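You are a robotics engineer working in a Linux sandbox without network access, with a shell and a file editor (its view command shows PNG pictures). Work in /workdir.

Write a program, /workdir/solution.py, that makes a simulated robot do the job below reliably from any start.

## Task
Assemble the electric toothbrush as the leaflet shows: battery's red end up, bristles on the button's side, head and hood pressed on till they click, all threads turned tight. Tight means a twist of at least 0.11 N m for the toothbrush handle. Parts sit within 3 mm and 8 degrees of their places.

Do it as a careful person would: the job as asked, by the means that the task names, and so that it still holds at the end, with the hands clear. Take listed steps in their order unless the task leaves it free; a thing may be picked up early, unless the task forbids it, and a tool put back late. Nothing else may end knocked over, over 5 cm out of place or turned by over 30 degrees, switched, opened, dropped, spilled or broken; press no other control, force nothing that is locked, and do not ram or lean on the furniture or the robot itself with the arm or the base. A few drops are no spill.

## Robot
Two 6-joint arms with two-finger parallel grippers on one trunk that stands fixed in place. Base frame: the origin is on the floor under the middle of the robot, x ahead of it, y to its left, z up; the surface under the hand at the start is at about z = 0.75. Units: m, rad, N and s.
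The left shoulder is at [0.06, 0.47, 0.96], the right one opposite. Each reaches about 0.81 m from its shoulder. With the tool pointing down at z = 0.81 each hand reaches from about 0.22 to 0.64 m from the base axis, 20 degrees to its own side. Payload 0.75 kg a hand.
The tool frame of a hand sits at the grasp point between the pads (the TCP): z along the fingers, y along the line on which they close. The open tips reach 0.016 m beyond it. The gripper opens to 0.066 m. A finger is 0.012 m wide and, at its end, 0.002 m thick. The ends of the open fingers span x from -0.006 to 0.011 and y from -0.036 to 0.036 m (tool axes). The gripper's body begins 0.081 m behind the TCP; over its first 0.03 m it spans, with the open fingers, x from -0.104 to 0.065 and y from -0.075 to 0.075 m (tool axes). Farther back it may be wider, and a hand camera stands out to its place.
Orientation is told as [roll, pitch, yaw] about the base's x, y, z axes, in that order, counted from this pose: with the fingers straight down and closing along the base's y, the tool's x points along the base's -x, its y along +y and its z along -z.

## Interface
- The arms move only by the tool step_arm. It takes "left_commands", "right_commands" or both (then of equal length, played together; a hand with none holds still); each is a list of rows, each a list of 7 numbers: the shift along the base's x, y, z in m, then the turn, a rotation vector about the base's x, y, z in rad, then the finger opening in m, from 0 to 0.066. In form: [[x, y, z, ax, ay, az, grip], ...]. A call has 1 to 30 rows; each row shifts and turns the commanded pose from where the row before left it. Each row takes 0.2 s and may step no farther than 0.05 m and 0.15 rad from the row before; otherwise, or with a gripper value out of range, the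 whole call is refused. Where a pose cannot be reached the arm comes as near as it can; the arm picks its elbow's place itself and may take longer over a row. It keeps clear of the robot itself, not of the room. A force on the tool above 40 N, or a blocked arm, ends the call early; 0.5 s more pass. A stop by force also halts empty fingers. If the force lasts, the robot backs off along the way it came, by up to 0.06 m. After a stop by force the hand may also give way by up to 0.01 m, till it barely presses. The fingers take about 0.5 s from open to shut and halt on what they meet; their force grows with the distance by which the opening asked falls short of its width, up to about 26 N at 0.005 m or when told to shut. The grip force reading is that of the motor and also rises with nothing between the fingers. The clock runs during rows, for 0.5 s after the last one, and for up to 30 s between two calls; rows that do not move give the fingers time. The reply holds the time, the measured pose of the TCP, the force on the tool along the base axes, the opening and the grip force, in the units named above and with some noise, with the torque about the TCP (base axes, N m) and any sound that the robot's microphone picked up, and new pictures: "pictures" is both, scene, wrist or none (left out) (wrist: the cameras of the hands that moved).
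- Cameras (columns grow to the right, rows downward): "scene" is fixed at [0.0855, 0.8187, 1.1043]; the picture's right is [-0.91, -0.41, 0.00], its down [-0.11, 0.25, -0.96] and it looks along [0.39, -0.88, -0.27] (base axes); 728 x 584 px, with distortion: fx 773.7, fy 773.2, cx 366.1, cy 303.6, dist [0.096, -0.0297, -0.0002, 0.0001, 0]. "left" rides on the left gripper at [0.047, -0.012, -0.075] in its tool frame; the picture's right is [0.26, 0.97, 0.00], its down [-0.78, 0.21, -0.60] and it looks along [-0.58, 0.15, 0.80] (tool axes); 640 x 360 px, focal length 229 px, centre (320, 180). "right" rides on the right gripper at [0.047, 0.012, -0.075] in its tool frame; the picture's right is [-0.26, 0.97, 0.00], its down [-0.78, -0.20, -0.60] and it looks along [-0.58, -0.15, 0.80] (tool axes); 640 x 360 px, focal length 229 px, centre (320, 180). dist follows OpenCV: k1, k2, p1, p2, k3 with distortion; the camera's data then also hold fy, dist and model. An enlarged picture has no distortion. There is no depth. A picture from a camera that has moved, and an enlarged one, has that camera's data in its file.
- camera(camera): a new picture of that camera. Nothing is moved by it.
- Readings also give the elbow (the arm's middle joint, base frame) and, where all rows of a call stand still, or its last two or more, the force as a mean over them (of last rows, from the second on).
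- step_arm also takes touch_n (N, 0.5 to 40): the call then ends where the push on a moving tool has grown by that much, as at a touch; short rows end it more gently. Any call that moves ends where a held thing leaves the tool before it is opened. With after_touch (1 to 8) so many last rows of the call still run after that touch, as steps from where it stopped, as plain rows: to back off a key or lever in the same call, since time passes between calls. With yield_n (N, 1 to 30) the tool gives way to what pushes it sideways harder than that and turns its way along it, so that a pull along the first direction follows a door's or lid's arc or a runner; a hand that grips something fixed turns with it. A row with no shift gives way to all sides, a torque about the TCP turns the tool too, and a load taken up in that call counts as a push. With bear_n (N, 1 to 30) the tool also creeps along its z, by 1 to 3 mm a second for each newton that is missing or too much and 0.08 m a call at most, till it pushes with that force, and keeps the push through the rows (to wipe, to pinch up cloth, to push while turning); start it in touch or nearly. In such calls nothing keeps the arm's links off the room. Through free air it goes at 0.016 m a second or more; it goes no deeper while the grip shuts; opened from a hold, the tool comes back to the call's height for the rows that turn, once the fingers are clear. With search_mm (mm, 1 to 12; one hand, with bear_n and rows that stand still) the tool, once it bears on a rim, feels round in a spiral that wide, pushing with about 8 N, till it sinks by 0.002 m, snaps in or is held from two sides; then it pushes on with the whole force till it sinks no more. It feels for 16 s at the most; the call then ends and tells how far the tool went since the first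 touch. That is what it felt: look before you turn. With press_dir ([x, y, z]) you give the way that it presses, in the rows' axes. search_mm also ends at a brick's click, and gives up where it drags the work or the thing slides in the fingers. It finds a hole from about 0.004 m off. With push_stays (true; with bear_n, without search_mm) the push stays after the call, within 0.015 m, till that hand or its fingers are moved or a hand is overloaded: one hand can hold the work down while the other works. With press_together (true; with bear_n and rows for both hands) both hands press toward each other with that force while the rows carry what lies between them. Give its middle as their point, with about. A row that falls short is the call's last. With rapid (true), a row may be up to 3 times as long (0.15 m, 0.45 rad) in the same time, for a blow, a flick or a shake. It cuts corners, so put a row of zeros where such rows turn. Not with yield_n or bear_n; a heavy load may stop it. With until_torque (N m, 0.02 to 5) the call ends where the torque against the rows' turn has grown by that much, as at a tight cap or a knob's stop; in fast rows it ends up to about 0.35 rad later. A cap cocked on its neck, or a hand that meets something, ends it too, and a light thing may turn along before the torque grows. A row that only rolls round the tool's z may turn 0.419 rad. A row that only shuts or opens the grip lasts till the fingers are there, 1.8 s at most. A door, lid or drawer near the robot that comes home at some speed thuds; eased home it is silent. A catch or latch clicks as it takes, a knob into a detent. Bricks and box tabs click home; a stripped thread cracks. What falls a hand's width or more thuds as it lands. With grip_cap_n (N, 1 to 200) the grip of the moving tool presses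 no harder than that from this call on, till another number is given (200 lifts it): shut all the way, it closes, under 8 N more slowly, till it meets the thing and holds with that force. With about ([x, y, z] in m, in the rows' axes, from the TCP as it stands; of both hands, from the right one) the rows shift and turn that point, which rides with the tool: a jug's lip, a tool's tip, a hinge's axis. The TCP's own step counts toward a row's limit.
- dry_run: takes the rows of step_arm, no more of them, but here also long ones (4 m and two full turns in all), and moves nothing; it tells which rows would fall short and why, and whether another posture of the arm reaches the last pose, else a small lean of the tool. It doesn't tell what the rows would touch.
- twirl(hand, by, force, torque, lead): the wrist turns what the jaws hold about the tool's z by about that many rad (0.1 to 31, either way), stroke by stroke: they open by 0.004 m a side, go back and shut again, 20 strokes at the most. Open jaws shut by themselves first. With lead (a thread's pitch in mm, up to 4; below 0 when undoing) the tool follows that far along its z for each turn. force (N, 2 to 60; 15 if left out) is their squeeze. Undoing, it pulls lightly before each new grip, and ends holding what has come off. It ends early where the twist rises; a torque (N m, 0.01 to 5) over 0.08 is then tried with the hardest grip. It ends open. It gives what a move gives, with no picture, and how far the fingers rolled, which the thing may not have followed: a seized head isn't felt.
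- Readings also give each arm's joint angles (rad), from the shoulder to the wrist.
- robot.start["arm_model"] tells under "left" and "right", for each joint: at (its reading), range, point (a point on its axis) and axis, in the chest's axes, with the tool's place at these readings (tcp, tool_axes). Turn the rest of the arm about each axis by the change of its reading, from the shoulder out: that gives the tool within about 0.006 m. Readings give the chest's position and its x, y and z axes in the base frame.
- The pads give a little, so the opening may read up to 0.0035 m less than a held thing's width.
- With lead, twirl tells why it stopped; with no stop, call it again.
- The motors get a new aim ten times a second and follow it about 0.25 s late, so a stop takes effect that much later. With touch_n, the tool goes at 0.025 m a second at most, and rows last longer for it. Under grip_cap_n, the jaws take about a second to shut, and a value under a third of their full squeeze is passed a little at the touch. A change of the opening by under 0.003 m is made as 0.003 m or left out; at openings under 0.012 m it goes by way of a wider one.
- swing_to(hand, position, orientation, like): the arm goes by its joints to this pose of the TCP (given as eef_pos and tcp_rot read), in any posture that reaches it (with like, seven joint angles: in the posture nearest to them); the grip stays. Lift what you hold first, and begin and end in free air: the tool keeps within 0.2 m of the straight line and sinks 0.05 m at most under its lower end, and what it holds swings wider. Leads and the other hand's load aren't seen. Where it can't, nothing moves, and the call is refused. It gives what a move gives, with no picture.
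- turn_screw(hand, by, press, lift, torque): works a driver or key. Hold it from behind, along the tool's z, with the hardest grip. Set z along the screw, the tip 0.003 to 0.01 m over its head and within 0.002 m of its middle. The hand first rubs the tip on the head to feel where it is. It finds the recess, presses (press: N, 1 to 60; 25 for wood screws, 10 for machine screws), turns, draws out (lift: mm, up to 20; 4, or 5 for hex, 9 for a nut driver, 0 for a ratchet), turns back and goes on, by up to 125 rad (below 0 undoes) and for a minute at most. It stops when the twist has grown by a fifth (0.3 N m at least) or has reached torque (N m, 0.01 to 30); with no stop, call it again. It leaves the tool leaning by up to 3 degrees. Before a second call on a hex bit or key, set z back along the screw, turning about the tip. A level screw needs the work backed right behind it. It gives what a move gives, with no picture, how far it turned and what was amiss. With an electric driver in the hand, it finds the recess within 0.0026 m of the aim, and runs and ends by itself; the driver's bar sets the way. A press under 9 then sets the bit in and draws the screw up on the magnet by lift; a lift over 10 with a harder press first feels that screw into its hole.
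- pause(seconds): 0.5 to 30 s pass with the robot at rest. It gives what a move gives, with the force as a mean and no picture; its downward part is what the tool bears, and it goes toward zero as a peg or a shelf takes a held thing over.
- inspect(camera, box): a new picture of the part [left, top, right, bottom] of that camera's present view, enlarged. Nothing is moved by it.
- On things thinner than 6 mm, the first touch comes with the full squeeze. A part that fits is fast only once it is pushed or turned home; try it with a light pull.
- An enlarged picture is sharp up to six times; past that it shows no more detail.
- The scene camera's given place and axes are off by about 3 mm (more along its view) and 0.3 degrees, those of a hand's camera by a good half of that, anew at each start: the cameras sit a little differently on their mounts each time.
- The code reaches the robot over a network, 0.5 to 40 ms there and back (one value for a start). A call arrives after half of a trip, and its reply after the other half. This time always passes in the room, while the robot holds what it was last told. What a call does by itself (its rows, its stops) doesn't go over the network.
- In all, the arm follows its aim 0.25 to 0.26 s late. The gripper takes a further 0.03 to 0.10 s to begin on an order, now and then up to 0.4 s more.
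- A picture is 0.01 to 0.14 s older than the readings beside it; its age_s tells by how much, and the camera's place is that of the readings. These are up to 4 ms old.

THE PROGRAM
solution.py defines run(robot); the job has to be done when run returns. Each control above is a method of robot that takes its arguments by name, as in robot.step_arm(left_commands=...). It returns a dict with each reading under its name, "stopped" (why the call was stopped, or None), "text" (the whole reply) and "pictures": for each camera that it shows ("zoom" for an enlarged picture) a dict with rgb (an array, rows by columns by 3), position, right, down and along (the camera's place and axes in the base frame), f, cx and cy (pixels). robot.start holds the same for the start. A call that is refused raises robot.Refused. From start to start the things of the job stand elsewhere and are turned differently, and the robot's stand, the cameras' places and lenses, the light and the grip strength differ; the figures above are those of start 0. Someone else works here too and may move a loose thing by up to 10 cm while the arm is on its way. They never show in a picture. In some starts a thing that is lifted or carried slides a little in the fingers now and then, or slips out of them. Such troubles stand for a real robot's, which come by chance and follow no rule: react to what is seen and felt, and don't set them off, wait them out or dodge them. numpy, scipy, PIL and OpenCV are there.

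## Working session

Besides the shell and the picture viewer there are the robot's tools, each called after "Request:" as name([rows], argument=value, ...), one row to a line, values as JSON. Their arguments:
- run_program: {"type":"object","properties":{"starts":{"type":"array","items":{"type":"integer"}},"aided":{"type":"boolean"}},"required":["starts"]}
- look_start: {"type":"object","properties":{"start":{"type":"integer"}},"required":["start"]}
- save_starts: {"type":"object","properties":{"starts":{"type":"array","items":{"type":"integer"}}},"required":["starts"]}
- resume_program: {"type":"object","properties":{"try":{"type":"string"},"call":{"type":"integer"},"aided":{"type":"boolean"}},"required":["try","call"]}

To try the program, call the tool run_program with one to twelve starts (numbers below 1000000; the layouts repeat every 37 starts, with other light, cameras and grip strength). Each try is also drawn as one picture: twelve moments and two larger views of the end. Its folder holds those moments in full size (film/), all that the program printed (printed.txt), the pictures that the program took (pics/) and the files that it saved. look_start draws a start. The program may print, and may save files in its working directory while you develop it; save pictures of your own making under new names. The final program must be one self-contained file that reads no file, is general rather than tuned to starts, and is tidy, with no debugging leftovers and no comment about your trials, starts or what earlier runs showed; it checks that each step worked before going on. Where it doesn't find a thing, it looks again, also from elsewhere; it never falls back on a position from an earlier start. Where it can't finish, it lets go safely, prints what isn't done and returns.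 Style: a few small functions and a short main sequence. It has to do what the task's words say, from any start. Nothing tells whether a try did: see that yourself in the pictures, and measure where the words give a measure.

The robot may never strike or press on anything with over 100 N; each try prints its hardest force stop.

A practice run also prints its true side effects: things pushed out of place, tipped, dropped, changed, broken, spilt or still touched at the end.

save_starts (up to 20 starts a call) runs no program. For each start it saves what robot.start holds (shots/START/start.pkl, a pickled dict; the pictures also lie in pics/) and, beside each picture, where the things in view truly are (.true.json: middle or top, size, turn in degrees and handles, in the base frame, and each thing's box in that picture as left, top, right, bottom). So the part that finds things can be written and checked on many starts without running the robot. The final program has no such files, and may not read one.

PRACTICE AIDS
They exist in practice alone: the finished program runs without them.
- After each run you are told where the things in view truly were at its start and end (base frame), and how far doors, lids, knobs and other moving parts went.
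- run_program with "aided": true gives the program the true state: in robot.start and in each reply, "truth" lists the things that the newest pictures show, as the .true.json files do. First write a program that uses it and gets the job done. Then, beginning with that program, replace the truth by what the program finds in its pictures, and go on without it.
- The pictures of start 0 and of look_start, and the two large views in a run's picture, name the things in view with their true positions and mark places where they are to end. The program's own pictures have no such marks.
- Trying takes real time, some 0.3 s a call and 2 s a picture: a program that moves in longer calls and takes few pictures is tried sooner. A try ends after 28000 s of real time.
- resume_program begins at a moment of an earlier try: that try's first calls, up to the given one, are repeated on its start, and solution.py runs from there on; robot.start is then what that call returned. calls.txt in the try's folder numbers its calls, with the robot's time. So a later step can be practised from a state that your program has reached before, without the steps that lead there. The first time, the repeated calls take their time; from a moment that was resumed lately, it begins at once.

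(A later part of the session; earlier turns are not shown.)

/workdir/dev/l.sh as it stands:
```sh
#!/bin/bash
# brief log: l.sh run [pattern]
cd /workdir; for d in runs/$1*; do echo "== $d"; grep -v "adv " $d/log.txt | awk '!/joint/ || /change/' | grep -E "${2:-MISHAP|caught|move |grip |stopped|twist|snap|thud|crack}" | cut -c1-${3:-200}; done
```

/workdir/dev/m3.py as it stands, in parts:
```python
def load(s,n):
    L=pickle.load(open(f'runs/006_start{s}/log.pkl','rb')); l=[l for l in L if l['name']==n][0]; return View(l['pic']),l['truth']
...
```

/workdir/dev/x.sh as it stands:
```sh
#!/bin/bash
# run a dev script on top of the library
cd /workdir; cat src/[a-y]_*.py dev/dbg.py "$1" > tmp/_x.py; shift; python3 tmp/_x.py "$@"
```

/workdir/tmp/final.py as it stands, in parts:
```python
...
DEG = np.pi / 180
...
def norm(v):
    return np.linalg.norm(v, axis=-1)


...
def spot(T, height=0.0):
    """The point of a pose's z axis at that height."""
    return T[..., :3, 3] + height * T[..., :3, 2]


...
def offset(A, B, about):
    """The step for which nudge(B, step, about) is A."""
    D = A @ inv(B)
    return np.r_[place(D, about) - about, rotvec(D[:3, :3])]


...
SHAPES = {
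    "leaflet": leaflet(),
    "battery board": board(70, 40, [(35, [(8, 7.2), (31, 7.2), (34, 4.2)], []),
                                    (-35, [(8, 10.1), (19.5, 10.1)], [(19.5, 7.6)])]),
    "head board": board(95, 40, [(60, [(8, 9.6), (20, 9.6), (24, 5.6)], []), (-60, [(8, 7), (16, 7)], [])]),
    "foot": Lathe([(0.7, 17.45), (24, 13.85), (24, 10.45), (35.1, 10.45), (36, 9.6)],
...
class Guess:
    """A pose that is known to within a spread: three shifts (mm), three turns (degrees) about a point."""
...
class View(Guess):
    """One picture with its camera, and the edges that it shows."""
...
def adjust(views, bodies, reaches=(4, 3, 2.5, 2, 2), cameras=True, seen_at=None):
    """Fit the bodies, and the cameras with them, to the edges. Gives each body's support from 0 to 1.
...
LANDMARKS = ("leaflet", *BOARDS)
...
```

Request:
run_program(starts=[1031,1034,1053,1055,1058,1061])

```text
start 1031: the program ran to its end; ended at 701 s after 633 calls; force stops 0; side effects: none; picture: runs/059_start1031/film.png
truly, at the start (base frame, m): toothbrush foot middle [0.369, 0.092, 0.768], turned -87.0 degrees; toothbrush battery middle [0.418, 0.209, 0.783], turned 142.0 degrees; colour ring middle [0.368, 0.007, 0.77], turned -101.0 degrees; toothbrush handle middle [0.395, 0.253, 0.771], turned 129.0 degrees; brush head middle [0.356, -0.052, 0.79], turned -101.0 degrees; toothbrush hood middle [0.407, -0.01, 0.77], turned -116.0 degrees; battery board middle [0.371, 0.233, 0.767], turned -74.0 degrees; toothbrush leaflet middle [0.565, 0.09, 0.883], turned -90.0 degrees; brush head board middle [0.357, -0.052, 0.762], turned -101.0 degrees; crumpled tissue middle [0.622, 0.419, 0.757], its own corners [[0.555, 0.432, 0.76], [0.608, 0.355,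 0.758], [0.688, 0.399, 0.756], [0.653, 0.486, 0.755]], 74% lying open
truly, at the end (base frame, m): toothbrush foot middle [0.367, 0.096, 0.768], turned -29.0 degrees; colour ring middle [0.367, 0.096, 0.861], turned -129.0 degrees; toothbrush handle middle [0.367, 0.096, 0.828], turned -152.0 degrees; brush head middle [0.366, 0.097, 0.897], turned -151.0 degrees; toothbrush hood middle [0.367, 0.096, 0.892], turned -142.0 degrees; battery board middle [0.371, 0.233, 0.767], turned -74.0 degrees
truly, parts that move: sprayer button slides from 0 (shut) to 4 (open) mm: -0 at the start, -0 to -0 on the way, -0 at the end; right desk drawer slides from 0 (shut) to 350 (open) mm: 0 at the start, 0 to 0 on the way, 0 at the end; hand soap pump slides from 0 (shut) to 13 (open) mm: -0 at the start, -0 to -0 on the way, -0 at the end
0@0 1@58 2@59 3@129 4@200 5@278 6@352 7@416 8@517 DONE

start 1034: the program ran to its end; ended at 772 s after 690 calls; force stops 0; side effects: none; picture: runs/059_start1034/film.png
truly, at the start (base frame, m): toothbrush foot middle [0.333, 0.102, 0.768], turned -101.0 degrees; toothbrush battery middle [0.312, 0.237, 0.783], turned -26.0 degrees; colour ring middle [0.32, -0.02, 0.77], turned -90.0 degrees; toothbrush handle middle [0.401, 0.215, 0.763], turned -172.0 degrees; brush head middle [0.319, -0.08, 0.79], turned -90.0 degrees; toothbrush hood middle [0.382, -0.166, 0.762], turned 9.0 degrees; brush head board middle [0.32, -0.08, 0.762], turned -90.0 degrees; battery board middle [0.304, 0.221, 0.767], turned -70.0 degrees; toothbrush leaflet middle [0.515, 0.09, 0.883], turned -90.0 degrees; hand soap bottle middle [0.684, -0.093, 0.828], turned -132.0 degrees; round cap middle [0.684, 0.0, 0.829], turned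 -82.0 degrees; cooling lotion bottle middle [0.684, 0.0, 0.788], turned -82.0 degrees
truly, at the end (base frame, m): toothbrush foot middle [0.341, 0.111, 0.768], turned -12.0 degrees; colour ring middle [0.34, 0.111, 0.861], turned 153.0 degrees; toothbrush handle middle [0.341, 0.111, 0.828], turned -127.0 degrees; brush head middle [0.34, 0.111, 0.897], turned -128.0 degrees; toothbrush hood middle [0.341, 0.111, 0.892], turned -159.0 degrees; battery board middle [0.304, 0.221, 0.767], turned -70.0 degrees; crumpled tissue middle [0.572, 0.419, 0.757], its own corners [[0.505, 0.432, 0.76], [0.558, 0.355, 0.758], [0.638, 0.399, 0.756], [0.603, 0.486, 0.755]], 74% lying open; toothbrush leaflet middle [0.517, 0.089, 0.883], turned -90.0 degrees
truly, parts that move: hand soap pump slides from 0 (shut) to 13 (open) mm: -0 at the start, -0 to -0 on the way, -0 at the end
0@0 1@58 2@59 3@112 4@254 5@345 6@425 7@495 8@592 DONE

start 1053: the program ran to its end; ended at 717 s after 653 calls; force stops 0; side effects: none; picture: runs/059_start1053/film.png
truly, at the start (base frame, m): toothbrush foot middle [0.316, -0.012, 0.768], turned -75.0 degrees; toothbrush battery middle [0.274, 0.223, 0.783], turned -94.0 degrees; colour ring middle [0.333, -0.103, 0.77], turned -83.0 degrees; toothbrush handle middle [0.36, 0.116, 0.763], turned 123.0 degrees; brush head middle [0.339, -0.163, 0.79], turned -83.0 degrees; toothbrush hood middle [0.263, -0.278, 0.762], turned -45.0 degrees; toothbrush leaflet middle [0.515, -0.01, 0.883], turned -90.0 degrees; battery board middle [0.291, 0.15, 0.767], turned -108.0 degrees; brush head board middle [0.34, -0.163, 0.762], turned -83.0 degrees; hand soap pump middle [0.676, -0.186, 0.937], slid to -0.0 (shut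 0.0, open 0.013); hand soap bottle collar middle [0.684, -0.193, 0.836], turned -132.0 degrees; leather pouch middle [0.703, 0.098, 0.789]; crumpled tissue middle [0.572, 0.319, 0.757], its own corners [[0.505, 0.332, 0.76], [0.558, 0.255, 0.758], [0.638, 0.299, 0.756], [0.603, 0.386, 0.755]], 74% lying open; hand soap bottle middle [0.684, -0.193, 0.828], turned -132.0 degrees
truly, at the end (base frame, m): toothbrush foot middle [0.307, -0.025, 0.768], turned 27.0 degrees; toothbrush battery middle [0.308, -0.025, 0.781], turned -13.0 degrees; colour ring middle [0.308, -0.025, 0.861], turned 169.0 degrees; toothbrush handle middle [0.307, -0.025, 0.828], turned -28.0 degrees; brush head middle [0.307, -0.025, 0.897], turned -28.0 degrees; toothbrush hood middle [0.307, -0.025, 0.892], turned -106.0 degrees; brush head board middle [0.341, -0.163, 0.762], turned -83.0 degrees; battery board middle [0.291, 0.15, 0.767], turned -108.0 degrees; crumpled tissue middle [0.572, 0.319, 0.757], its own corners [[0.505, 0.332, 0.76], [0.558, 0.255, 0.758], [0.638, 0.299, 0.756], [0.603, 0.386, 0.755]], 74% lying open
truly, parts that move: hand soap pump slides from 0 (shut) to 13 (open) mm: -0 at the start, -0 to -0 on the way, -0 at the end
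0@0 1@60 2@61 3@124 4@203 5@298 6@383 7@442 8@536 DONE

start 1055: the program ran to its end; ended at 792 s after 706 calls; force stops 0; side effects: none; picture: runs/059_start1055/film.png
truly, at the start (base frame, m): toothbrush foot middle [0.41, 0.112, 0.768], turned -100.0 degrees; toothbrush battery middle [0.327, 0.304, 0.783], turned -7.0 degrees; colour ring middle [0.338, 0.024, 0.77], turned -99.0 degrees; toothbrush handle middle [0.445, 0.195, 0.763], turned -18.0 degrees; brush head middle [0.328, -0.035, 0.79], turned -99.0 degrees; toothbrush hood middle [0.36, -0.041, 0.77], turned 131.0 degrees; brush head board middle [0.329, -0.035, 0.762], turned -99.0 degrees; battery board middle [0.36, 0.317, 0.767], turned -81.0 degrees; toothbrush leaflet middle [0.556, 0.135, 0.883], turned -91.0 degrees; crumpled tissue middle [0.622, 0.469, 0.757], its own corners [[0.555, 0.482, 0.76], [0.608, 0.405, 0.758], [0.688, 0.449, 0.756], [0.653, 0.536, 0.755]], 74% lying open; hand soap pump middle [0.726, -0.036, 0.937], slid to -0.0 (shut 0.0, open 0.013); hand soap bottle collar middle [0.734, -0.043, 0.836], turned -132.0 degrees; USB plug middle [0.766, 0.396, 0.758], turned 82.0 degrees; hair tie middle [0.685, 0.565, 0.752]; hand soap bottle middle [0.734, -0.043, 0.828], turned -132.0 degrees
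truly, at the end (base frame, m): toothbrush foot middle [0.36, 0.125, 0.768], turned -58.0 degrees; colour ring middle [0.36, 0.126, 0.861], turned 73.0 degrees; toothbrush handle middle [0.36, 0.125, 0.828], turned -129.0 degrees; brush head middle [0.359, 0.126, 0.897], turned -130.0 degrees; toothbrush hood middle [0.36, 0.125, 0.892], turned -130.0 degrees; battery board middle [0.36, 0.317, 0.767], turned -81.0 degrees; toothbrush leaflet middle [0.556, 0.135, 0.883], turned -91.0 degrees
truly, parts that move: hand soap pump slides from 0 (shut) to 13 (open) mm: -0 at the start, -0 to -0 on the way, -0 at the end; right desk drawer slides from 0 (shut) to 350 (open) mm: 0 at the start, 0 to 0 on the way, 0 at the end; laptop lid turns from 0 (shut) to 135 (open) degrees: -0 at the start, -0 to -0 on the way, -0 at the end
0@0 1@75 2@111 3@186 4@282 5@362 6@444 7@500 8@603 DONE

start 1058: the program ran to its end; ended at 766 s after 689 calls; force stops 0; side effects: none; picture: runs/059_start1058/film.png
truly, at the start (base frame, m): toothbrush foot middle [0.492, 0.171, 0.768], turned -116.0 degrees; toothbrush battery middle [0.45, 0.31, 0.783], turned 53.0 degrees; colour ring middle [0.461, 0.076, 0.77], turned -88.0 degrees; toothbrush handle middle [0.458, 0.369, 0.771], turned 18.0 degrees; brush head middle [0.463, 0.016, 0.79], turned -88.0 degrees; toothbrush hood middle [0.57, -0.047, 0.762], turned -135.0 degrees; brush head board middle [0.463, 0.016, 0.762], turned -88.0 degrees; battery board middle [0.475, 0.307, 0.767], turned -88.0 degrees; toothbrush leaflet middle [0.655, 0.193, 0.883], turned -92.0 degrees; right desk drawer middle [0.49, 0.197, 0.649], slid to 0.0 (shut 0.0, open 0.35)
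truly, at the end (base frame, m): toothbrush foot middle [0.484, 0.172, 0.768], turned -41.0 degrees; colour ring middle [0.484, 0.173, 0.861], turned 136.0 degrees; toothbrush handle middle [0.484, 0.172, 0.828], turned -124.0 degrees; brush head middle [0.484, 0.173, 0.897], turned -122.0 degrees; toothbrush hood middle [0.484, 0.172, 0.892], turned 126.0 degrees; battery board middle [0.476, 0.306, 0.767], turned -88.0 degrees
truly, parts that move: right desk drawer slides from 0 (shut) to 350 (open) mm: 0 at the start, 0 to 0 on the way, 0 at the end; hand soap pump slides from 0 (shut) to 13 (open) mm: -0 at the start, -0 to -0 on the way, -0 at the end
0@0 1@56 2@57 3@116 4@178 5@261 6@336 7@431 8@539 DONE

start 1061: the program ran to its end; ended at 743 s after 672 calls; force stops 0; side effects: none; picture: runs/059_start1061/film.png
truly, at the start (base frame, m): toothbrush foot middle [0.421, 0.148, 0.768], turned -95.0 degrees; toothbrush battery middle [0.36, 0.272, 0.757], turned -93.0 degrees; colour ring middle [0.418, 0.055, 0.77], turned -106.0 degrees; toothbrush handle middle [0.454, 0.246, 0.771], turned 145.0 degrees; brush head middle [0.401, -0.002, 0.79], turned -106.0 degrees; toothbrush hood middle [0.399, -0.085, 0.77], turned 161.0 degrees; battery board middle [0.426, 0.304, 0.767], turned -90.0 degrees; toothbrush leaflet middle [0.615, 0.14, 0.883], turned -90.0 degrees; brush head board middle [0.401, -0.002, 0.762], turned -106.0 degrees; right desk drawer middle [0.44, 0.147, 0.649], slid to 0.0 (shut 0.0, open 0.35)
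truly, at the end (base frame, m): toothbrush foot middle [0.416, 0.149, 0.768], turned -24.0 degrees; colour ring middle [0.416, 0.149, 0.861], turned 165.0 degrees; toothbrush handle middle [0.416, 0.149, 0.828], turned -130.0 degrees; brush head middle [0.415, 0.149, 0.897], turned -130.0 degrees; toothbrush hood middle [0.416, 0.149, 0.892], turned -99.0 degrees; battery board middle [0.426, 0.304, 0.767], turned -90.0 degrees
truly, parts that move: right desk drawer slides from 0 (shut) to 350 (open) mm: 0 at the start, 0 to 0 on the way, 0 at the end; laptop lid turns from 0 (shut) to 135 (open) degrees: -0 at the start, -0 to -0 on the way, -0 at the end
0@0 1@57 2@58 3@167 4@228 5@310 6@385 7@441 8@535 DONE
```

```bash
cd /workdir; dev/l.sh 059 "MISHAP|caught|move |misfit|stopped|thud|crack|tight|refused|\[end" 230; grep -v "   adv" runs/059_start1034/log.txt | awk '!/joint/ || /change/' | sed -n '/\[s3/,/\[s4/p' | cut -c1-200
```

```text
== runs/059_start1031
- refused left q=[0.9,0.3,2.1,-0.5,0.5,-1.0] to=[0.9,0.1,2.3,-0.0,-0.4,-0.1]
- tight  [0.0, 0.12, 0.15, 0.16, 0.17, 0.24, 0.15, 0.23, 0.22] idle=0.03
- refused right q=[0.9,0.8,1.3,0.1,0.4,-0.6] to=[1.0,0.5,1.7,-0.2,-0.9,0.1]
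   [end @624 t=199 506MB]
== runs/059_start1034
- move handle to=[384.3,11.1,763.9] axis=[-0.0,-1.0,0.0] tilt=105.0 left=1.0
- refused right q=[0.9,0.5,1.7,0.2,0.5,1.6] to=[1.1,0.6,1.7,-0.2,-0.4,0.2]
- tight  [0.0, 0.16, 0.16, 0.16, 0.19, 0.19, 0.22, 0.14, 0.19, 0.26] idle=0.0
- refused right q=[0.8,0.4,1.8,0.2,0.6,1.4] to=[1.1,0.4,1.7,-0.2,-0.4,0.2]
   [end @687 t=206 485MB]
== runs/059_start1053
- refused left q=[1.0,0.5,1.7,-0.6,0.6,-0.7] to=[1.0,0.4,2.0,-0.8,-0.5,0.6]
- tight  [0.0, 0.14, 0.11, 0.12, 0.13, 0.14, 0.13, 0.19, 0.14, 0.22, 0.18, 0.19, 0.21, 0.2, 0.23, 0.25] idle=0.03
- refused right q=[0.8,0.1,2.3,0.1,0.4,0.9] to=[1.1,-0.0,2.2,-0.0,-0.5,0.0]
   [end @646 t=189 450MB]
== runs/059_start1055
- move foot to=[365.2,117.4,750.0] axis=[0.0,0.0,1.0] tilt=35.0 left=0.0
- refused left q=[0.5,0.3,2.1,0.6,0.6,1.2] to=[0.7,0.2,2.3,-0.2,-0.3,0.5]
- tight  [0.0, 0.09, 0.09, 0.11, 0.16, 0.12, 0.16, 0.15, 0.14, 0.19, 0.17, 0.19, 0.17, 0.18, 0.21, 0.2, 0.18, 0.29] idle=0.03
   [end @700 t=227 477MB]
== runs/059_start1058
- tight  [0.0, 0.11, 0.12, 0.18, 0.16, 0.16, 0.18, 0.21, 0.19, 0.21, 0.19, 0.2, 0.22, 0.24] idle=0.02
- caught ring at=137.1 amiss=[1.7,0.3]
- move hood to=[369.3,-65.1,762.0] axis=[0.0,1.0,0.0] tilt=90.0 left=0.0
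- refused left q=[0.8,0.6,1.4,0.1,0.7,1.7] to=[0.6,0.0,2.1,-0.0,-0.4,-0.0]
   [end @684 t=210 506MB]
== runs/059_start1061
- move battery to=[327.2,115.3,757.0] axis=[-0.5,-0.87,0.0] tilt=90.0 left=1.0
- refused left q=[1.0,0.6,1.7,-0.4,0.8,-0.4] to=[0.7,0.0,2.5,-0.2,-0.4,0.1]
- refused left q=[0.7,0.5,1.8,-0.3,0.6,-0.9] to=[0.7,0.2,2.3,-0.2,-0.6,0.1]
- tight  [0.0, 0.1, 0.16, 0.18, 0.17, 0.19, 0.18, 0.16, 0.23, 0.22] idle=0.02
- refused right q=[0.9,0.7,1.4,0.6,0.6,1.2] to=[1.2,0.4,1.6,1.1,-0.6,-1.0]
- caught hood at=176.4 amiss=[2.8,0.6]
   [end @668 t=213 503MB]
   [s3 @112 t=110 485MB]
- grip handle cost=6.0 tilt=80.0 left=1.0 take=0.31
- move handle to=[384.3,11.1,763.9] axis=[-0.0,-1.0,0.0] tilt=105.0 left=1.0
23 sight handle [0.46, 0.46, 0.46]
- drop handle 0.3
- grasp handle miss=[0.05,0.51,0.54] turn=[-0.27,-0.52,-0.04]
- gap handle gap=26.4 force=27.6
24 load handle 0.38 change=[-0.61,-0.85,-0.4,-0.92,-0.0,-0.55]
- down handle miss=[-0.5,1.8,-1.2]
25 sight handle [0.47]
- drop handle -0.83
- grip handle cost=4.1 tilt=70.0 left=0.0 take=0.32
26 sight handle [0.53]
- drop handle -1.8
- grasp handle miss=[-0.12,0.24,-0.01] turn=[0.07,0.29,-0.18]
- gap handle gap=26.4 force=27.8
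   [handle_held @179 t=125 485MB]
- refused right q=[0.9,0.5,1.7,0.2,0.5,1.6] to=[1.1,0.6,1.7,-0.2,-0.4,0.2]
27 load handle 0.4 change=[0.9,1.6,-0.4,0.7,0.2,-0.0]
   [handle_brought @190 t=126 485MB]
29 joint handle [0.44, 0.53] change=[0.3,0.8,-1.0,-1.0,0.3,0.0] off=[-0.4,1.4,86.4] tilt=[0.85,0.84] spin=172.5
31 joint handle [0.44, 0.58] change=[-0.33,-0.9,-0.58,-0.45,0.14,0.01] off=[-1.3,-2.5,63.9] tilt=[0.27,-0.16] spin=172.3
33 joint handle [0.45, 0.58] change=[-0.28,-0.25,-0.07,-0.22,0.15,-0.01] off=[-0.8,-0.9,63.4] tilt=[-0.13,-0.79] spin=172.1
35 joint handle [0.46, 0.55] change=[-0.07,-0.25,0.05,-0.06,-0.01,0.0] off=[0.2,-0.6,44.7] tilt=[0.1,-0.36] spin=172.4
37 joint handle [0.48, 0.54] change=[-0.01,0.02,0.15,0.09,-0.08,-0.0] off=[-0.1,-0.1,29.2] tilt=[-0.01,-0.48] spin=172.2
39 joint handle [0.51, 0.58] change=[-0.23,-0.47,0.17,-0.15,-0.32,0.01] off=[0.0,-0.2,29.2] tilt=[-0.08,0.19] spin=0.01
   [s4 @254 t=136 485MB]
```

```bash
cd /workdir && ls runs/059_start1034 | grep -v '^v[0-9]' ; ls runs/059_start1034/pics | head -5; ls runs/059_start1034/pics | wc -l; ls runs/059_start1034/pics | grep scene; ls runs/059_start1034/film
```

```text
calls.txt
film
film.png
keep_battery_brought.pkl
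keep_battery_held.pkl
keep_both.pkl
keep_end.pkl
keep_handle_brought.pkl
keep_handle_held.pkl
keep_head_brought.pkl
keep_head_held.pkl
keep_hood_brought.pkl
keep_hood_held.pkl
keep_ring_brought.pkl
keep_ring_held.pkl
keep_s1.pkl
keep_s2.pkl
keep_s3.pkl
keep_s4.pkl
keep_s5.pkl
keep_s6.pkl
keep_s7.pkl
keep_s8.pkl
log.txt
pics
printed.txt
solution.py
views39.pkl
000_left.json
000_left.png
000_right.json
000_right.png
000_scene.json
238
000_scene.json
000_scene.png
001_scene.json
001_scene.png
047_scene.json
047_scene.png
070_scene.json
070_scene.png
071_scene.json
071_scene.png
130_scene.json
130_scene.png
283_scene.json
283_scene.png
379_scene.json
379_scene.png
462_scene.json
462_scene.png
534_scene.json
534_scene.png
634_scene.json
634_scene.png
731_scene.json
731_scene.png
00_0s.png
01_33s.png
02_88s.png
03_118s.png
04_166s.png
05_228s.png
06_288s.png
07_399s.png
08_517s.png
09_619s.png
10_705s.png
11_772s.png
```

View /workdir/runs/059_start1034/film.png

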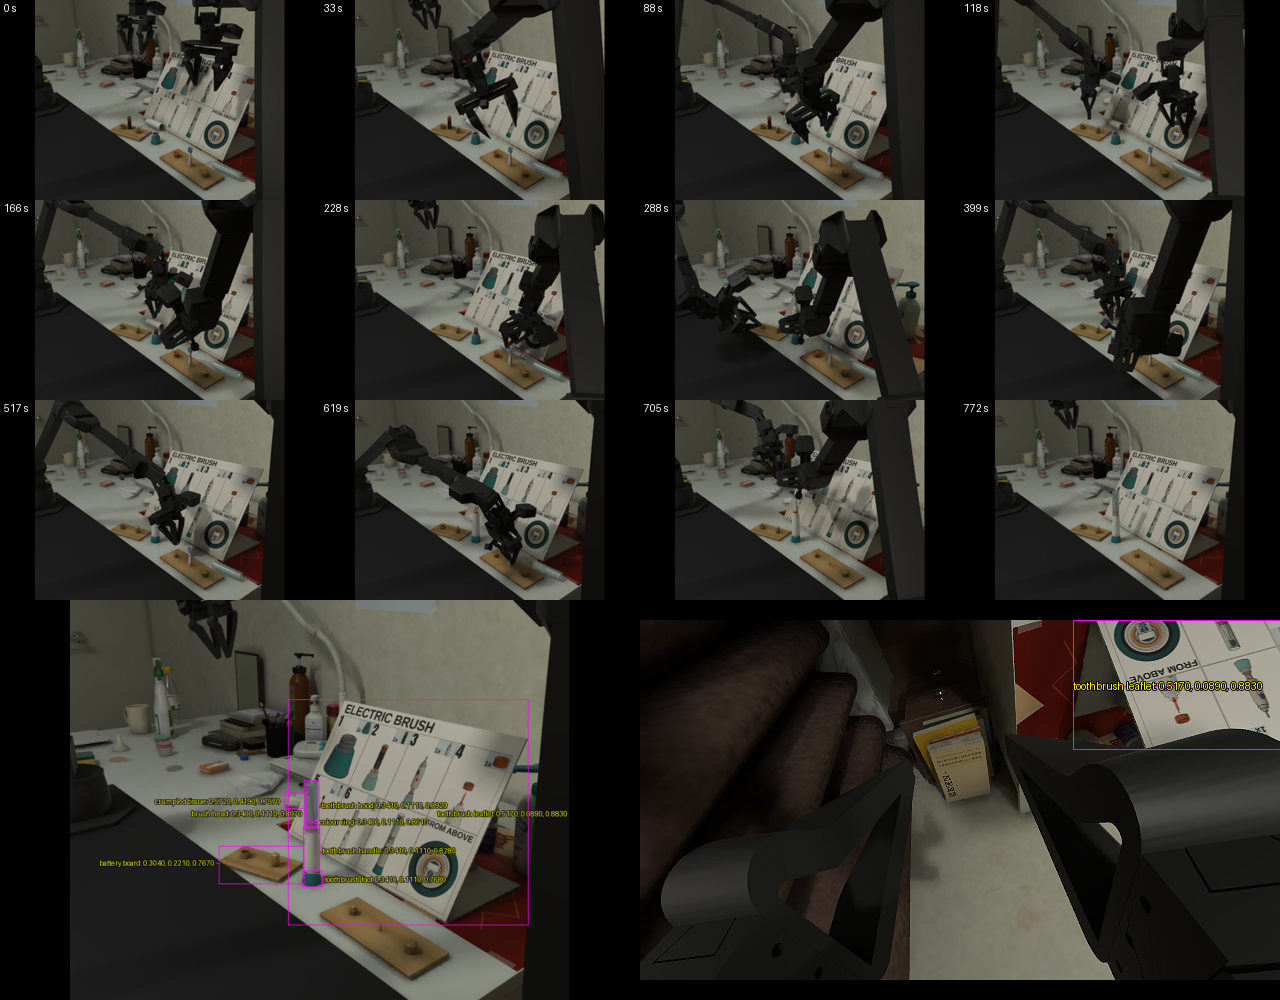

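```bash
cd /workdir && cat > tmp/s8.py <<'EOF'
import os
for run in sorted(glob.glob('/workdir/runs/05[5789]_*')):
    if not os.path.exists(run+'/keep_s1.pkl'): continue
    at=pickle.load(open(run+'/keep_s1.pkl','rb')); fix=at['scene_fix']; at=at['at']
    out={n:[] for n in LANDMARKS}; first={}
    for f in sorted(glob.glob(run+'/pics/*_scene.png')):
        j=json.load(open(run+'/pics/000_scene.json')); j['rgb']=cv2.imread(f)[:,:,::-1].copy()
        if 'f' not in j: print(j.keys())
        v=View(j); v.T=fix@v.T
        for n in ('leaflet',):
            b=Guess(at[n],spot(at[n]),(4,4,.01,.01,.01,1),SHAPES[n]); s,=adjust([v],[b],(5,4,3,2,2),cameras=False)
            first.setdefault(n,b.T); d=offset(b.T,first[n],spot(b.T))
            out[n].append(f'{os.path.basename(f)[:3]}:{d[0]*1e3:.1f},{d[1]*1e3:.1f},{d[5]/DEG:.1f}' if norm(d[:2])>.0008 else '.')
    print(run[-13:],' '.join(out['leaflet']))
EOF
cat runs/059_start1034/pics/000_scene.json | head -c 600; dev/x.sh tmp/s8.py
```

```text
{"position": [-0.172, -0.5647, 1.2152], "right": [0.784, -0.6208, 0.0], "down": [-0.2239, -0.2828, -0.9327], "along": [0.579, 0.7312, -0.3607], "f": 792.1, "cx": 366.1, "cy": 303.6, "fy": 791.6, "dist": [0.096, -0.0297, -0.0002, 0.0001, 0], "model": "radial", "age_s": 0.084}055_start1016 . . . . . . . . . . . . . . 622:0.8,0.4,0.4
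055_start1017 . . . . . . . . . . . . . .
055_start1018 . . . 080:0.8,0.2,-0.2 . 182:1.0,0.3,-0.3 . . . 282:0.6,-0.6,-0.6 320:0.8,0.1,-0.5
055_start1019 . . . 065:-2.7,-1.8,-0.1 106:-0.8,-0.2,0.0 . 291:-1.0,-1.0,-0.2 380:-0.7,-0.7,-0.1 . . . 719:-1.9,-1.4,-0.1
055_start1020 . . . . . . . . . . . .
055_start1021 . . . . . . . . . . . . . . .
057_start1022 . . . . 082:-0.1,0.9,0.0 .
057_start1023 . . . . . . . . . . . .
057_start1024 . . 045:-0.1,1.3,-0.0 . . . 132:-0.0,1.0,0.0 . . . . .
057_start1025 . . . . . . . . . . . .
057_start1026 . . . . . . . . . . . .
057_start1027 . . . . . . . . . . . .
057_start1028 . . . . . 103:2.0,2.6,-0.6 . . . . . . 508:2.0,2.7,-0.5 644:2.0,2.7,-0.5 718:2.0,2.6,-0.6 817:2.0,2.7,-0.6
057_start1029 . . . 065:-0.9,-0.3,0.1 066:-0.8,-0.3,0.0 132:-1.0,-0.1,-0.1 210:-0.8,-0.2,0.0 295:1.2,0.8,0.1 375:1.6,1.3,0.3 432:0.2,0.8,-0.1 . 642:-0.8,0.0,0.1
058_start1030 . . . 070:0.8,0.6,-0.1 071:0.8,0.6,-0.1 130:1.2,0.7,-0.2 201:0.9,0.9,-0.1 . 373:1.3,0.1,-0.4 434:1.6,-0.7,-0.8 530:1.3,0.1,-0.3 .
058_start1031 . . . . . 150:-1.1,1.9,0.3 . . . 455:-0.7,0.5,-0.1 . 561:-0.8,0.5,-0.1 602:-0.9,0.6,-0.1 609:-0.9,0.6,-0.1 646:-0.8,0.6,-0.1 652:-0.7,0.5,-0.1
058_start1032 . . . . . . . 417:-1.4,-0.8,-0.1 . 559:-0.8,-0.4,-0.0 . .
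058_start1033 . . . 066:3.0,0.2,-0.5 110:1.8,0.5,-0.1 . 267:1.0,0.1,-0.1 . . 485:3.2,0.2,-0.5 . 683:-1.0,-0.9,-0.4
058_start1034 . . . . . . . . . 242:-0.9,-0.4,-0.1
058_start1035 . . . . . . . . . . . . . .
059_start1031 . . . 069:0.5,-0.8,-0.2 070:0.5,-0.7,-0.1 . . 308:1.1,-1.4,-0.2 385:1.0,-1.2,-0.1 451:0.9,0.0,0.3 556:0.9,-1.1,-0.2 666:0.7,-0.9,-0.2
059_start1034 . . . . . 130:-0.9,-0.5,-0.2 283:-1.3,-2.6,-0.4 379:-0.8,-1.2,-0.4 462:-0.9,-2.0,-0.4 534:-1.2,-2.1,-0.4 634:-0.2,-2.0,-0.5 731:-1.4,-2.6,-0.5
059_start1053 . . . . 071:-0.6,1.0,-0.1 072:-0.7,1.0,-0.1 142:-0.5,1.5,-0.4 . . . 479:1.4,-0.9,-0.1 576:-0.2,1.1,-0.7 689:0.6,0.7,-0.0
059_start1055 . . 051:1.1,0.5,0.1 . . . 312:3.0,1.6,0.2 396:3.1,1.5,-0.0 480:2.8,1.3,0.0 537:3.0,1.6,0.1 643:2.2,0.6,-0.3 742:1.2,0.7,0.0
059_start1058 . . . . . . . . . . . .
059_start1061 . . . . . . . . . . . .
```

Request:
run_program(starts=[1036,1037,1038,1039,1040,1041])

```text
start 1036: the program ran to its end; ended at 803 s after 713 calls; force stops 0; side effects: none; picture: runs/060_start1036/film.png
truly, at the start (base frame, m): toothbrush foot middle [0.464, 0.158, 0.768], turned -78.0 degrees; toothbrush battery middle [0.513, 0.306, 0.757], turned -89.0 degrees; colour ring middle [0.433, 0.035, 0.77], turned -90.0 degrees; toothbrush handle middle [0.419, 0.353, 0.771], turned 163.0 degrees; brush head middle [0.432, -0.025, 0.79], turned -90.0 degrees; toothbrush hood middle [0.546, 0.041, 0.762], turned 170.0 degrees; brush head board middle [0.433, -0.025, 0.762], turned -90.0 degrees; battery board middle [0.446, 0.302, 0.767], turned -87.0 degrees; toothbrush leaflet middle [0.665, 0.14, 0.883], turned -90.0 degrees; right desk drawer middle [0.49, 0.147, 0.649], slid to 0.0 (shut 0.0, open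 0.35)
truly, at the end (base frame, m): toothbrush foot middle [0.465, 0.157, 0.768], turned 10.0 degrees; colour ring middle [0.465, 0.157, 0.861], turned -30.0 degrees; toothbrush handle middle [0.465, 0.157, 0.828], turned -112.0 degrees; brush head middle [0.464, 0.158, 0.897], turned -110.0 degrees; toothbrush hood middle [0.465, 0.157, 0.892], turned 132.0 degrees; battery board middle [0.446, 0.302, 0.767], turned -87.0 degrees
truly, parts that move: right desk drawer slides from 0 (shut) to 350 (open) mm: 0 at the start, 0 to 0 on the way, 0 at the end; hand soap pump slides from 0 (shut) to 13 (open) mm: -0 at the start, -0 to -0 on the way, -0 at the end; left desk drawer slides from 0 (shut) to 350 (open) mm: 0 at the start, 0 to 0 on the way, 0 at the end
0@0 1@61 2@62 3@173 4@241 5@295 6@422 7@488 8@576 DONE

start 1037: the program ran to its end; ended at 848 s after 700 calls; force stops 0; side effects: none; picture: runs/060_start1037/film.png
truly, at the start (base frame, m): toothbrush foot middle [0.377, 0.065, 0.768], turned -92.0 degrees; toothbrush battery middle [0.395, 0.348, 0.757], turned 178.0 degrees; colour ring middle [0.322, -0.068, 0.77], turned -72.0 degrees; toothbrush handle middle [0.421, 0.268, 0.769], turned -79.0 degrees; brush head middle [0.34, -0.126, 0.79], turned -72.0 degrees; toothbrush hood middle [0.378, -0.111, 0.77], turned 88.0 degrees; brush head board middle [0.34, -0.125, 0.762], turned -72.0 degrees; battery board middle [0.37, 0.25, 0.767], turned -90.0 degrees; toothbrush leaflet middle [0.565, 0.09, 0.883], turned -90.0 degrees; hand soap pump middle [0.726, -0.086, 0.937], slid to -0.0 (shut 0.0, open 0.013); hand soap bottle collar middle [0.734, -0.093, 0.836], turned -132.0 degrees; hand soap bottle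 middle [0.734, -0.093, 0.828], turned -132.0 degrees
truly, at the end (base frame, m): toothbrush foot middle [0.375, 0.073, 0.768], turned 149.0 degrees; colour ring middle [0.375, 0.073, 0.861], turned -34.0 degrees; toothbrush handle middle [0.375, 0.073, 0.828], turned -19.0 degrees; brush head middle [0.375, 0.072, 0.897], turned -18.0 degrees; toothbrush hood middle [0.375, 0.073, 0.892], turned -62.0 degrees; battery board middle [0.37, 0.25, 0.767], turned -90.0 degrees; brush head board middle [0.341, -0.127, 0.762], turned -72.0 degrees
truly, parts that move: hand soap pump slides from 0 (shut) to 13 (open) mm: -0 at the start, -0 to -0 on the way, -0 at the end; left desk drawer slides from 0 (shut) to 350 (open) mm: 0 at the start, 0 to 0 on the way, 0 at the end; right desk drawer slides from 0 (shut) to 350 (open) mm: 0 at the start, 0 to 0 on the way, 0 at the end
0@0 1@56 2@57 3@131 4@205 5@293 6@369 7@430 8@535 Mishap: the hood is not where it was
DONE

start 1038: the program ran to its end; ended at 662 s after 576 calls; force stops 3, the hardest at 40 N; side effects: tb head is still touched; tb head does not stay where it was left; picture: runs/060_start1038/film.png
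truly, at the start (base frame, m): toothbrush foot middle [0.48, 0.128, 0.768], turned -75.0 degrees; toothbrush battery middle [0.448, 0.239, 0.783], turned -152.0 degrees; colour ring middle [0.427, -0.014, 0.77], turned -74.0 degrees; toothbrush handle middle [0.538, 0.239, 0.763], turned -18.0 degrees; brush head middle [0.444, -0.072, 0.79], turned -74.0 degrees; toothbrush hood middle [0.434, -0.129, 0.77], turned 151.0 degrees; battery board middle [0.464, 0.293, 0.767], turned -95.0 degrees; brush head board middle [0.444, -0.072, 0.762], turned -74.0 degrees; toothbrush leaflet middle [0.656, 0.116, 0.883], turned -91.0 degrees; right desk drawer middle [0.49, 0.147, 0.649], slid to 0.0 (shut 0.0, open 0.35)
truly, at the end (base frame, m): toothbrush foot middle [0.478, 0.13, 0.768], turned -105.0 degrees; colour ring middle [0.478, 0.13, 0.861], turned 21.0 degrees; toothbrush handle middle [0.478, 0.13, 0.828], turned -52.0 degrees; brush head middle [0.468, 0.154, 0.957], turned -29.0 degrees; toothbrush hood middle [0.433, -0.13, 0.77], turned 153.0 degrees; toothbrush leaflet middle [0.656, 0.116, 0.883], turned -91.0 degrees; battery board middle [0.464, 0.293, 0.767], turned -95.0 degrees; brush head board middle [0.443, -0.073, 0.762], turned -73.0 degrees; right desk drawer middle [0.49, 0.147, 0.649], slid to 0.0 (shut 0.0, open 0.35); pointed cap middle [0.827, 0.085, 0.841], turned -90.0 degrees; round cap middle [0.834, 0.05, 0.829], turned -82.0 degrees; saline bottle middle [0.827, 0.085, 0.787], turned -90.0 degrees; cooling lotion bottle middle [0.834, 0.05, 0.788], turned -82.0 degrees; sprayer top middle [0.895, 0.135, 0.798], turned -80.0 degrees; crumpled tissue middle [0.722, 0.469, 0.757], its own corners [[0.655, 0.482, 0.76], [0.708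, 0.405, 0.758], [0.788, 0.449, 0.756], [0.753, 0.536, 0.755]], 74% lying open
truly, parts that move: right desk drawer slides from 0 (shut) to 350 (open) mm: 0 at the start, 0 to 0 on the way, 0 at the end; laptop lid turns from 0 (shut) to 135 (open) degrees: -0 at the start, -0 to -0 on the way, -0 at the end; left desk drawer slides from 0 (shut) to 350 (open) mm: 0 at the start, 0 to 0 on the way, 0 at the end; hand soap pump slides from 0 (shut) to 13 (open) mm: -0 at the start, -0 to -0 on the way, -0 at the end
0@0 1@61 2@62 3@138 4@212 5@304 6@384 7@446 Mishap: the right arm cannot go straight there
Mishap: the right arm stopped: stopped (right hand): the force on the tool passed its limit at 40 N (the readings are from after the stop); the commanded pose is now the measured one
Mishap: the right arm stopped: stopped (right hand): the force on the tool passed its limit at 40 N (the readings are from after the stop); the commanded pose is now the measured one
EXC Stop('enough') [('run', 2431), ('<lambda>', 2502), ('steps', 2497), ('persevere', 2339), ('TRACE', 2489)]

start 1039: the program ran to its end; ended at 891 s after 760 calls; force stops 0; side effects: none; picture: runs/060_start1039/film.png
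truly, at the start (base frame, m): toothbrush foot middle [0.426, 0.099, 0.768], turned -104.0 degrees; toothbrush battery middle [0.436, 0.272, 0.783], turned 30.0 degrees; colour ring middle [0.402, 0.02, 0.77], turned -89.0 degrees; toothbrush handle middle [0.475, 0.217, 0.763], turned -101.0 degrees; brush head middle [0.403, -0.04, 0.79], turned -89.0 degrees; toothbrush hood middle [0.417, -0.167, 0.762], turned 175.0 degrees; battery board middle [0.388, 0.245, 0.767], turned -108.0 degrees; toothbrush leaflet middle [0.613, 0.075, 0.883], turned -90.0 degrees; brush head board middle [0.403, -0.04, 0.762], turned -89.0 degrees; right desk drawer middle [0.44, 0.097, 0.649], slid to 0.0 (shut 0.0, open 0.35); crumpled tissue middle [0.672, 0.419, 0.757], its own corners [[0.605, 0.432, 0.76], [0.658, 0.355, 0.758], [0.738, 0.399, 0.756], [0.703, 0.486, 0.755]], 74% lying open
truly, at the end (base frame, m): toothbrush foot middle [0.422, 0.098, 0.768], turned 146.0 degrees; colour ring middle [0.422, 0.098, 0.861], turned -94.0 degrees; toothbrush handle middle [0.422, 0.098, 0.828], turned -127.0 degrees; brush head middle [0.421, 0.098, 0.897], turned -125.0 degrees; toothbrush hood middle [0.422, 0.098, 0.892], turned -142.0 degrees; battery board middle [0.388, 0.245, 0.767], turned -108.0 degrees
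truly, parts that move: right desk drawer slides from 0 (shut) to 350 (open) mm: 0 at the start, 0 to 0 on the way, 0 at the end; hand soap pump slides from 0 (shut) to 13 (open) mm: -0 at the start, -0 to -0 on the way, -0 at the end; sprayer button slides from 0 (shut) to 4 (open) mm: -0 at the start, -0 to -0 on the way, -0 at the end
0@0 1@61 2@62 3@121 Mishap: the left arm stopped: stopped in row 7 (left hand): the held thing left the tool; the commanded pose is now the measured one
4@272 5@357 6@433 7@488 8@578 DONE

start 1040: the program ran to its end; ended at 718 s after 642 calls; force stops 0; side effects: none; picture: runs/060_start1040/film.png
truly, at the start (base frame, m): toothbrush foot middle [0.5, 0.147, 0.768], turned -79.0 degrees; toothbrush battery middle [0.448, 0.22, 0.775], turned -171.0 degrees; colour ring middle [0.489, -0.011, 0.77], turned -102.0 degrees; toothbrush handle middle [0.444, 0.366, 0.771], turned -78.0 degrees; brush head middle [0.476, -0.07, 0.79], turned -102.0 degrees; toothbrush hood middle [0.59, -0.175, 0.762], turned -43.0 degrees; brush head board middle [0.477, -0.07, 0.762], turned -102.0 degrees; battery board middle [0.47, 0.3, 0.767], turned -90.0 degrees; toothbrush leaflet middle [0.665, 0.14, 0.883], turned -90.0 degrees; right desk drawer middle [0.49, 0.147, 0.649], slid to 0.0 (shut 0.0, open 0.35)
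truly, at the end (base frame, m): toothbrush foot middle [0.499, 0.15, 0.768], turned 50.0 degrees; colour ring middle [0.499, 0.15, 0.861], turned -168.0 degrees; toothbrush handle middle [0.499, 0.15, 0.828], turned -71.0 degrees; brush head middle [0.498, 0.15, 0.897], turned -71.0 degrees; toothbrush hood middle [0.499, 0.15, 0.892], turned 155.0 degrees; battery board middle [0.47, 0.3, 0.767], turned -90.0 degrees
truly, parts that move: right desk drawer slides from 0 (shut) to 350 (open) mm: 0 at the start, 0 to 0 on the way, 0 at the end; left desk drawer slides from 0 (shut) to 350 (open) mm: 0 at the start, 0 to 0 on the way, 0 at the end; hand soap pump slides from 0 (shut) to 13 (open) mm: -0 at the start, -0 to -0 on the way, -0 at the end; book cover turns from 0 (shut) to 188 (open) degrees: -0 at the start, -0 to -0 on the way, -0 at the end
0@0 1@56 2@57 3@118 4@193 5@280 6@353 7@414 8@523 DONE

start 1041: the program ran to its end; ended at 718 s after 647 calls; force stops 0; side effects: none; picture: runs/060_start1041/film.png
truly, at the start (base frame, m): toothbrush foot middle [0.369, -0.04, 0.768], turned -75.0 degrees; toothbrush battery middle [0.357, 0.152, 0.783], turned 74.0 degrees; colour ring middle [0.384, -0.124, 0.77], turned -90.0 degrees; toothbrush handle middle [0.33, 0.083, 0.771], turned -3.0 degrees; brush head middle [0.383, -0.184, 0.79], turned -90.0 degrees; toothbrush hood middle [0.299, -0.263, 0.762], turned -7.0 degrees; toothbrush leaflet middle [0.549, 0.004, 0.883], turned -87.0 degrees; battery board middle [0.359, 0.144, 0.767], turned -85.0 degrees; brush head board middle [0.384, -0.184, 0.762], turned -90.0 degrees; hand soap pump middle [0.726, -0.186, 0.937], slid to -0.0 (shut 0.0, open 0.013); pointed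 cap middle [0.726, -0.065, 0.841], turned -90.0 degrees; hand soap bottle collar middle [0.734, -0.193, 0.836], turned -132.0 degrees; round cap middle [0.733, -0.1, 0.829], turned -82.0 degrees; saline bottle middle [0.726, -0.065, 0.787], turned -90.0 degrees; hand soap bottle middle [0.734, -0.193, 0.828], turned -132.0 degrees; cooling lotion bottle middle [0.733, -0.1, 0.788], turned -82.0 degrees
truly, at the end (base frame, m): toothbrush foot middle [0.366, -0.046, 0.768], turned 112.0 degrees; toothbrush battery middle [0.366, -0.046, 0.781], turned -61.0 degrees; colour ring middle [0.366, -0.046, 0.861], turned -141.0 degrees; toothbrush handle middle [0.366, -0.046, 0.828], turned -36.0 degrees; brush head middle [0.366, -0.046, 0.897], turned -34.0 degrees; toothbrush hood middle [0.366, -0.046, 0.892], turned 78.0 degrees; brush head board middle [0.384, -0.184, 0.762], turned -90.0 degrees; battery board middle [0.359, 0.144, 0.767], turned -85.0 degrees
truly, parts that move: hand soap pump slides from 0 (shut) to 13 (open) mm: -0 at the start, -0 to -0 on the way, -0 at the end; sprayer button slides from 0 (shut) to 4 (open) mm: -0 at the start, -0 to -0 on the way, -0 at the end
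0@0 1@56 2@57 3@128 4@210 5@291 6@367 7@431 8@522 DONE
```

```bash
cd /workdir; awk '!/joint/ || /change/' runs/060_start1038/log.txt | sed -n '/\[s7/,$p' | grep -v "find " | cut -c1-260; dev/l.sh 060 "MISHAP|caught|move |misfit|thud|crack|tight" 200
```

```text
   [s7 @446 t=171 513MB]
- grip head cost=4.9 tilt=62.0 left=1.0 take=0.06
- move head to=[354.1,-81.1,750.0] axis=[0.0,0.0,1.0] tilt=-0.0 left=0.0
- respin  [0.62, 0.33, 0.48] by=-0.01
61 sight head [0.62]
- drop head 0.0
   adv 6.5/0.7 2.8/1.7 -2.3/2.7
   adv 4.7/0.9 2.5/0.2 0.8/0.3 -0.3/0.4
- grasp head miss=[-0.36,-0.1,0.26] turn=[0.04,-0.45,0.48]
- gap head gap=10.6 force=32.9
62 load head 0.65 change=[-0.1,-0.9,0.2,-1.4,-1.7,1.3]
   adv 10.8/1.5 7.9/1.3 4.7/0.3 1.3/0.3 0.4/0.3
   adv 5.5/0.3 2.9/0.2 1.2/0.2 -0.3/0.1
   adv 5.4/0.2 3.9/0.2 2.7/0.3 2.6/1.0 2.8/1.7 2.9/1.7
- down head miss=[-0.7,-1.5,0.1]
- respin  [0.56, 0.28, 0.48] by=0.33
63 sight head [0.56]
- drop head 0.0
- grip head cost=2.2 tilt=55.0 left=0.0 take=0.0
64 sight foot [0.73]
- drop foot -0.0
- button  count=419.0 width=34.0 at=114.1 off=-46.3
65 sight foot [0.71]
- drop foot -0.0
- button  count=540.0 width=44.0 at=109.2 off=5.7
66 sight foot [0.71]
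- drop foot -0.0
   adv 6.8/0.7 5.0/0.6 2.0/0.5 0.5/0.5
   adv 6.1/0.7 3.2/0.5 0.9/0.4 -0.9/0.5
- clasp  miss=[0.1,-0.53,0.89] tilt=[0.15,-0.37]
- gap handle gap=23.7 force=32.9
- twisted  F=[3.3,-2.1,0.2] z=103.3
67 sight foot [0.55]
- drop foot -0.0
- button  count=520.0 width=44.0 at=-142.0 off=8.8
- respin  [0.69, 0.34, 0.46] by=0.02
68 sight head [0.69]
- drop head 0.0
   adv 7.7/0.2 4.5/0.5 1.9/1.1 -0.4/0.8
   adv 5.3/0.5 2.8/0.8 -0.0/0.6
- grasp head miss=[-0.53,0.31,0.07] turn=[0.04,0.15,0.19]
- gap head gap=10.9 force=33.0
   [head_held @526 t=188 513MB]
69 load head 0.41 change=[-3.6,-4.3,-5.8,-0.9,-0.8,1.7]
   [head_brought @536 t=190 513MB]
- respin  [0.5, 0.15, 0.43] by=11.5
71 joint head [0.52, 0.62] change=[0.7,0.4,-0.8,-1.2,2.8,12.8] off=[-4.4,-4.1,152.7] tilt=[2.0,2.2] spin=14.1
- button  count=0.0 width=0.0 at=0.0 off=150.8
- button  count=161.0 width=15.0 at=200.9 off=56.1
   adv 
   adv 2.7/1.2 3.6/1.2 4.1/1.3 4.4/0.8
- respin  [0.57, 0.18, 0.41] by=3.7
73 joint head [0.54, 0.63] change=[0.5,0.6,2.8,-1.0,2.0,4.1] off=[-0.9,0.7,148.3] tilt=[2.1,1.9] spin=4.7
- button  count=0.0 width=0.0 at=0.0 off=165.7
- button  count=159.0 width=14.0 at=201.1 off=56.2
   MISHAP @545 Mishap('the right arm cannot go straight there') fit_part:2249 thread_on:1976 hover:1955 approach:812 glide:774
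   [m546 @546 t=196 513MB]
   !554 swing_to {'stopped': 'stopped (right hand): the force on the tool passed its limit at 40 N (the readings are from after the stop); the commanded pose is now the measured one', 'stopped (right hand)': 'the force on the tool passed its limit at 40 N (the
   MISHAP @555 Halt('the right arm stopped: stopped (right hand): the force on the tool passed its limit at 40 N (the readings are from after the stop); the commanded pose is now the measured one') travel_to_any:1040 travel:988 travel:996 swing:746 _act2:2458 
   [m556 @556 t=198 513MB]
   !567 swing_to {'stopped': 'stopped (right hand): the force on the tool passed its limit at 40 N (the readings are from after the stop); the commanded pose is now the measured one', 'stopped (right hand)': 'the force on the tool passed its limit at 40 N (the
   MISHAP @568 Halt('the right arm stopped: stopped (right hand): the force on the tool passed its limit at 40 N (the readings are from after the stop); the commanded pose is now the measured one') travel_to_any:1040 travel:988 travel:996 swing:746 _act2:2458 
   [m569 @569 t=201 513MB]
   !574 swing_to {'stopped': 'stopped (right hand): the force on the tool passed its limit at 40 N (the readings are from after the stop); the commanded pose is now the measured one', 'stopped (right hand)': 'the force on the tool passed its limit at 40 N (the
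   MISHAP @575 Halt('the right arm stopped: stopped (right hand): the force on the tool passed its limit at 40 N (the readings are from after the stop); the commanded pose is now the measured one') travel_to_any:1040 travel:988 travel:996 swing:746 _act2:2458 
   [m576 @576 t=202 513MB]
== runs/060_start1036
- move battery to=[355.6,109.1,757.0] axis=[-0.5,-0.87,0.0] tilt=90.0 left=1.0
- tight  [0.0, 0.06, 0.06, 0.09, 0.07, 0.06, 0.02, 0.05, 0.07, 0.1, 0.02, 0.05, 0.03, 0.04, 0.07, 0.05, 0.04, 0.09, 0.04, 0.03, 0.05, 0.06, 0.02, 0.04, 0.09, 0.07, 0.05, 0.06, 0.08, 0.01, 0.07, 0.1, 0
- move hood to=[355.1,115.2,762.0] axis=[0.0,1.0,0.0] tilt=125.0 left=0.0
== runs/060_start1037
- tight  [0.0, 0.15, 0.11, 0.17, 0.17, 0.14, 0.19, 0.22, 0.21, 0.21, 0.22, 0.19, 0.23, 0.2, 0.31] idle=0.02
   MISHAP @540 Mishap('the hood is not where it was') fit_part:2245 fetch:2217 pick:1725 look_at:1695
== runs/060_start1038
- tight  [0.0, 0.15, 0.14, 0.21, 0.22, 0.22] idle=0.01
- move head to=[354.1,-81.1,750.0] axis=[0.0,0.0,1.0] tilt=-0.0 left=0.0
   MISHAP @545 Mishap('the right arm cannot go straight there') fit_part:2249 thread_on:1976 hover:1955 approach:812 glide:774
   MISHAP @555 Halt('the right arm stopped: stopped (right hand): the force on the tool passed its limit at 40 N (the readings are from after the stop); the commanded pose is now the measured one') tr
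   MISHAP @568 Halt('the right arm stopped: stopped (right hand): the force on the tool passed its limit at 40 N (the readings are from after the stop); the commanded pose is now the measured one') tr
   MISHAP @575 Halt('the right arm stopped: stopped (right hand): the force on the tool passed its limit at 40 N (the readings are from after the stop); the commanded pose is now the measured one') tr
== runs/060_start1039
   MISHAP @135 Halt('the left arm stopped: stopped in row 7 (left hand): the held thing left the tool; the commanded pose is now the measured one') fetch:2220 rise:1741 glide:778 follow:764 _act2:2458
- tight  [0.0, 0.12, 0.18, 0.19, 0.2, 0.14, 0.2, 0.19, 0.2, 0.22, 0.18, 0.2, 0.2, 0.23, 0.23] idle=0.03
- caught hood at=138.6 amiss=[0.2,1.6]
== runs/060_start1040
- tight  [0.0, 0.16, 0.19, 0.17, 0.17, 0.21, 0.22, 0.16, 0.21, 0.23, 0.25] idle=0.0
== runs/060_start1041
- tight  [0.0, 0.12, 0.14, 0.17, 0.18, 0.19, 0.18, 0.23, 0.18, 0.24, 0.23] idle=0.01
```

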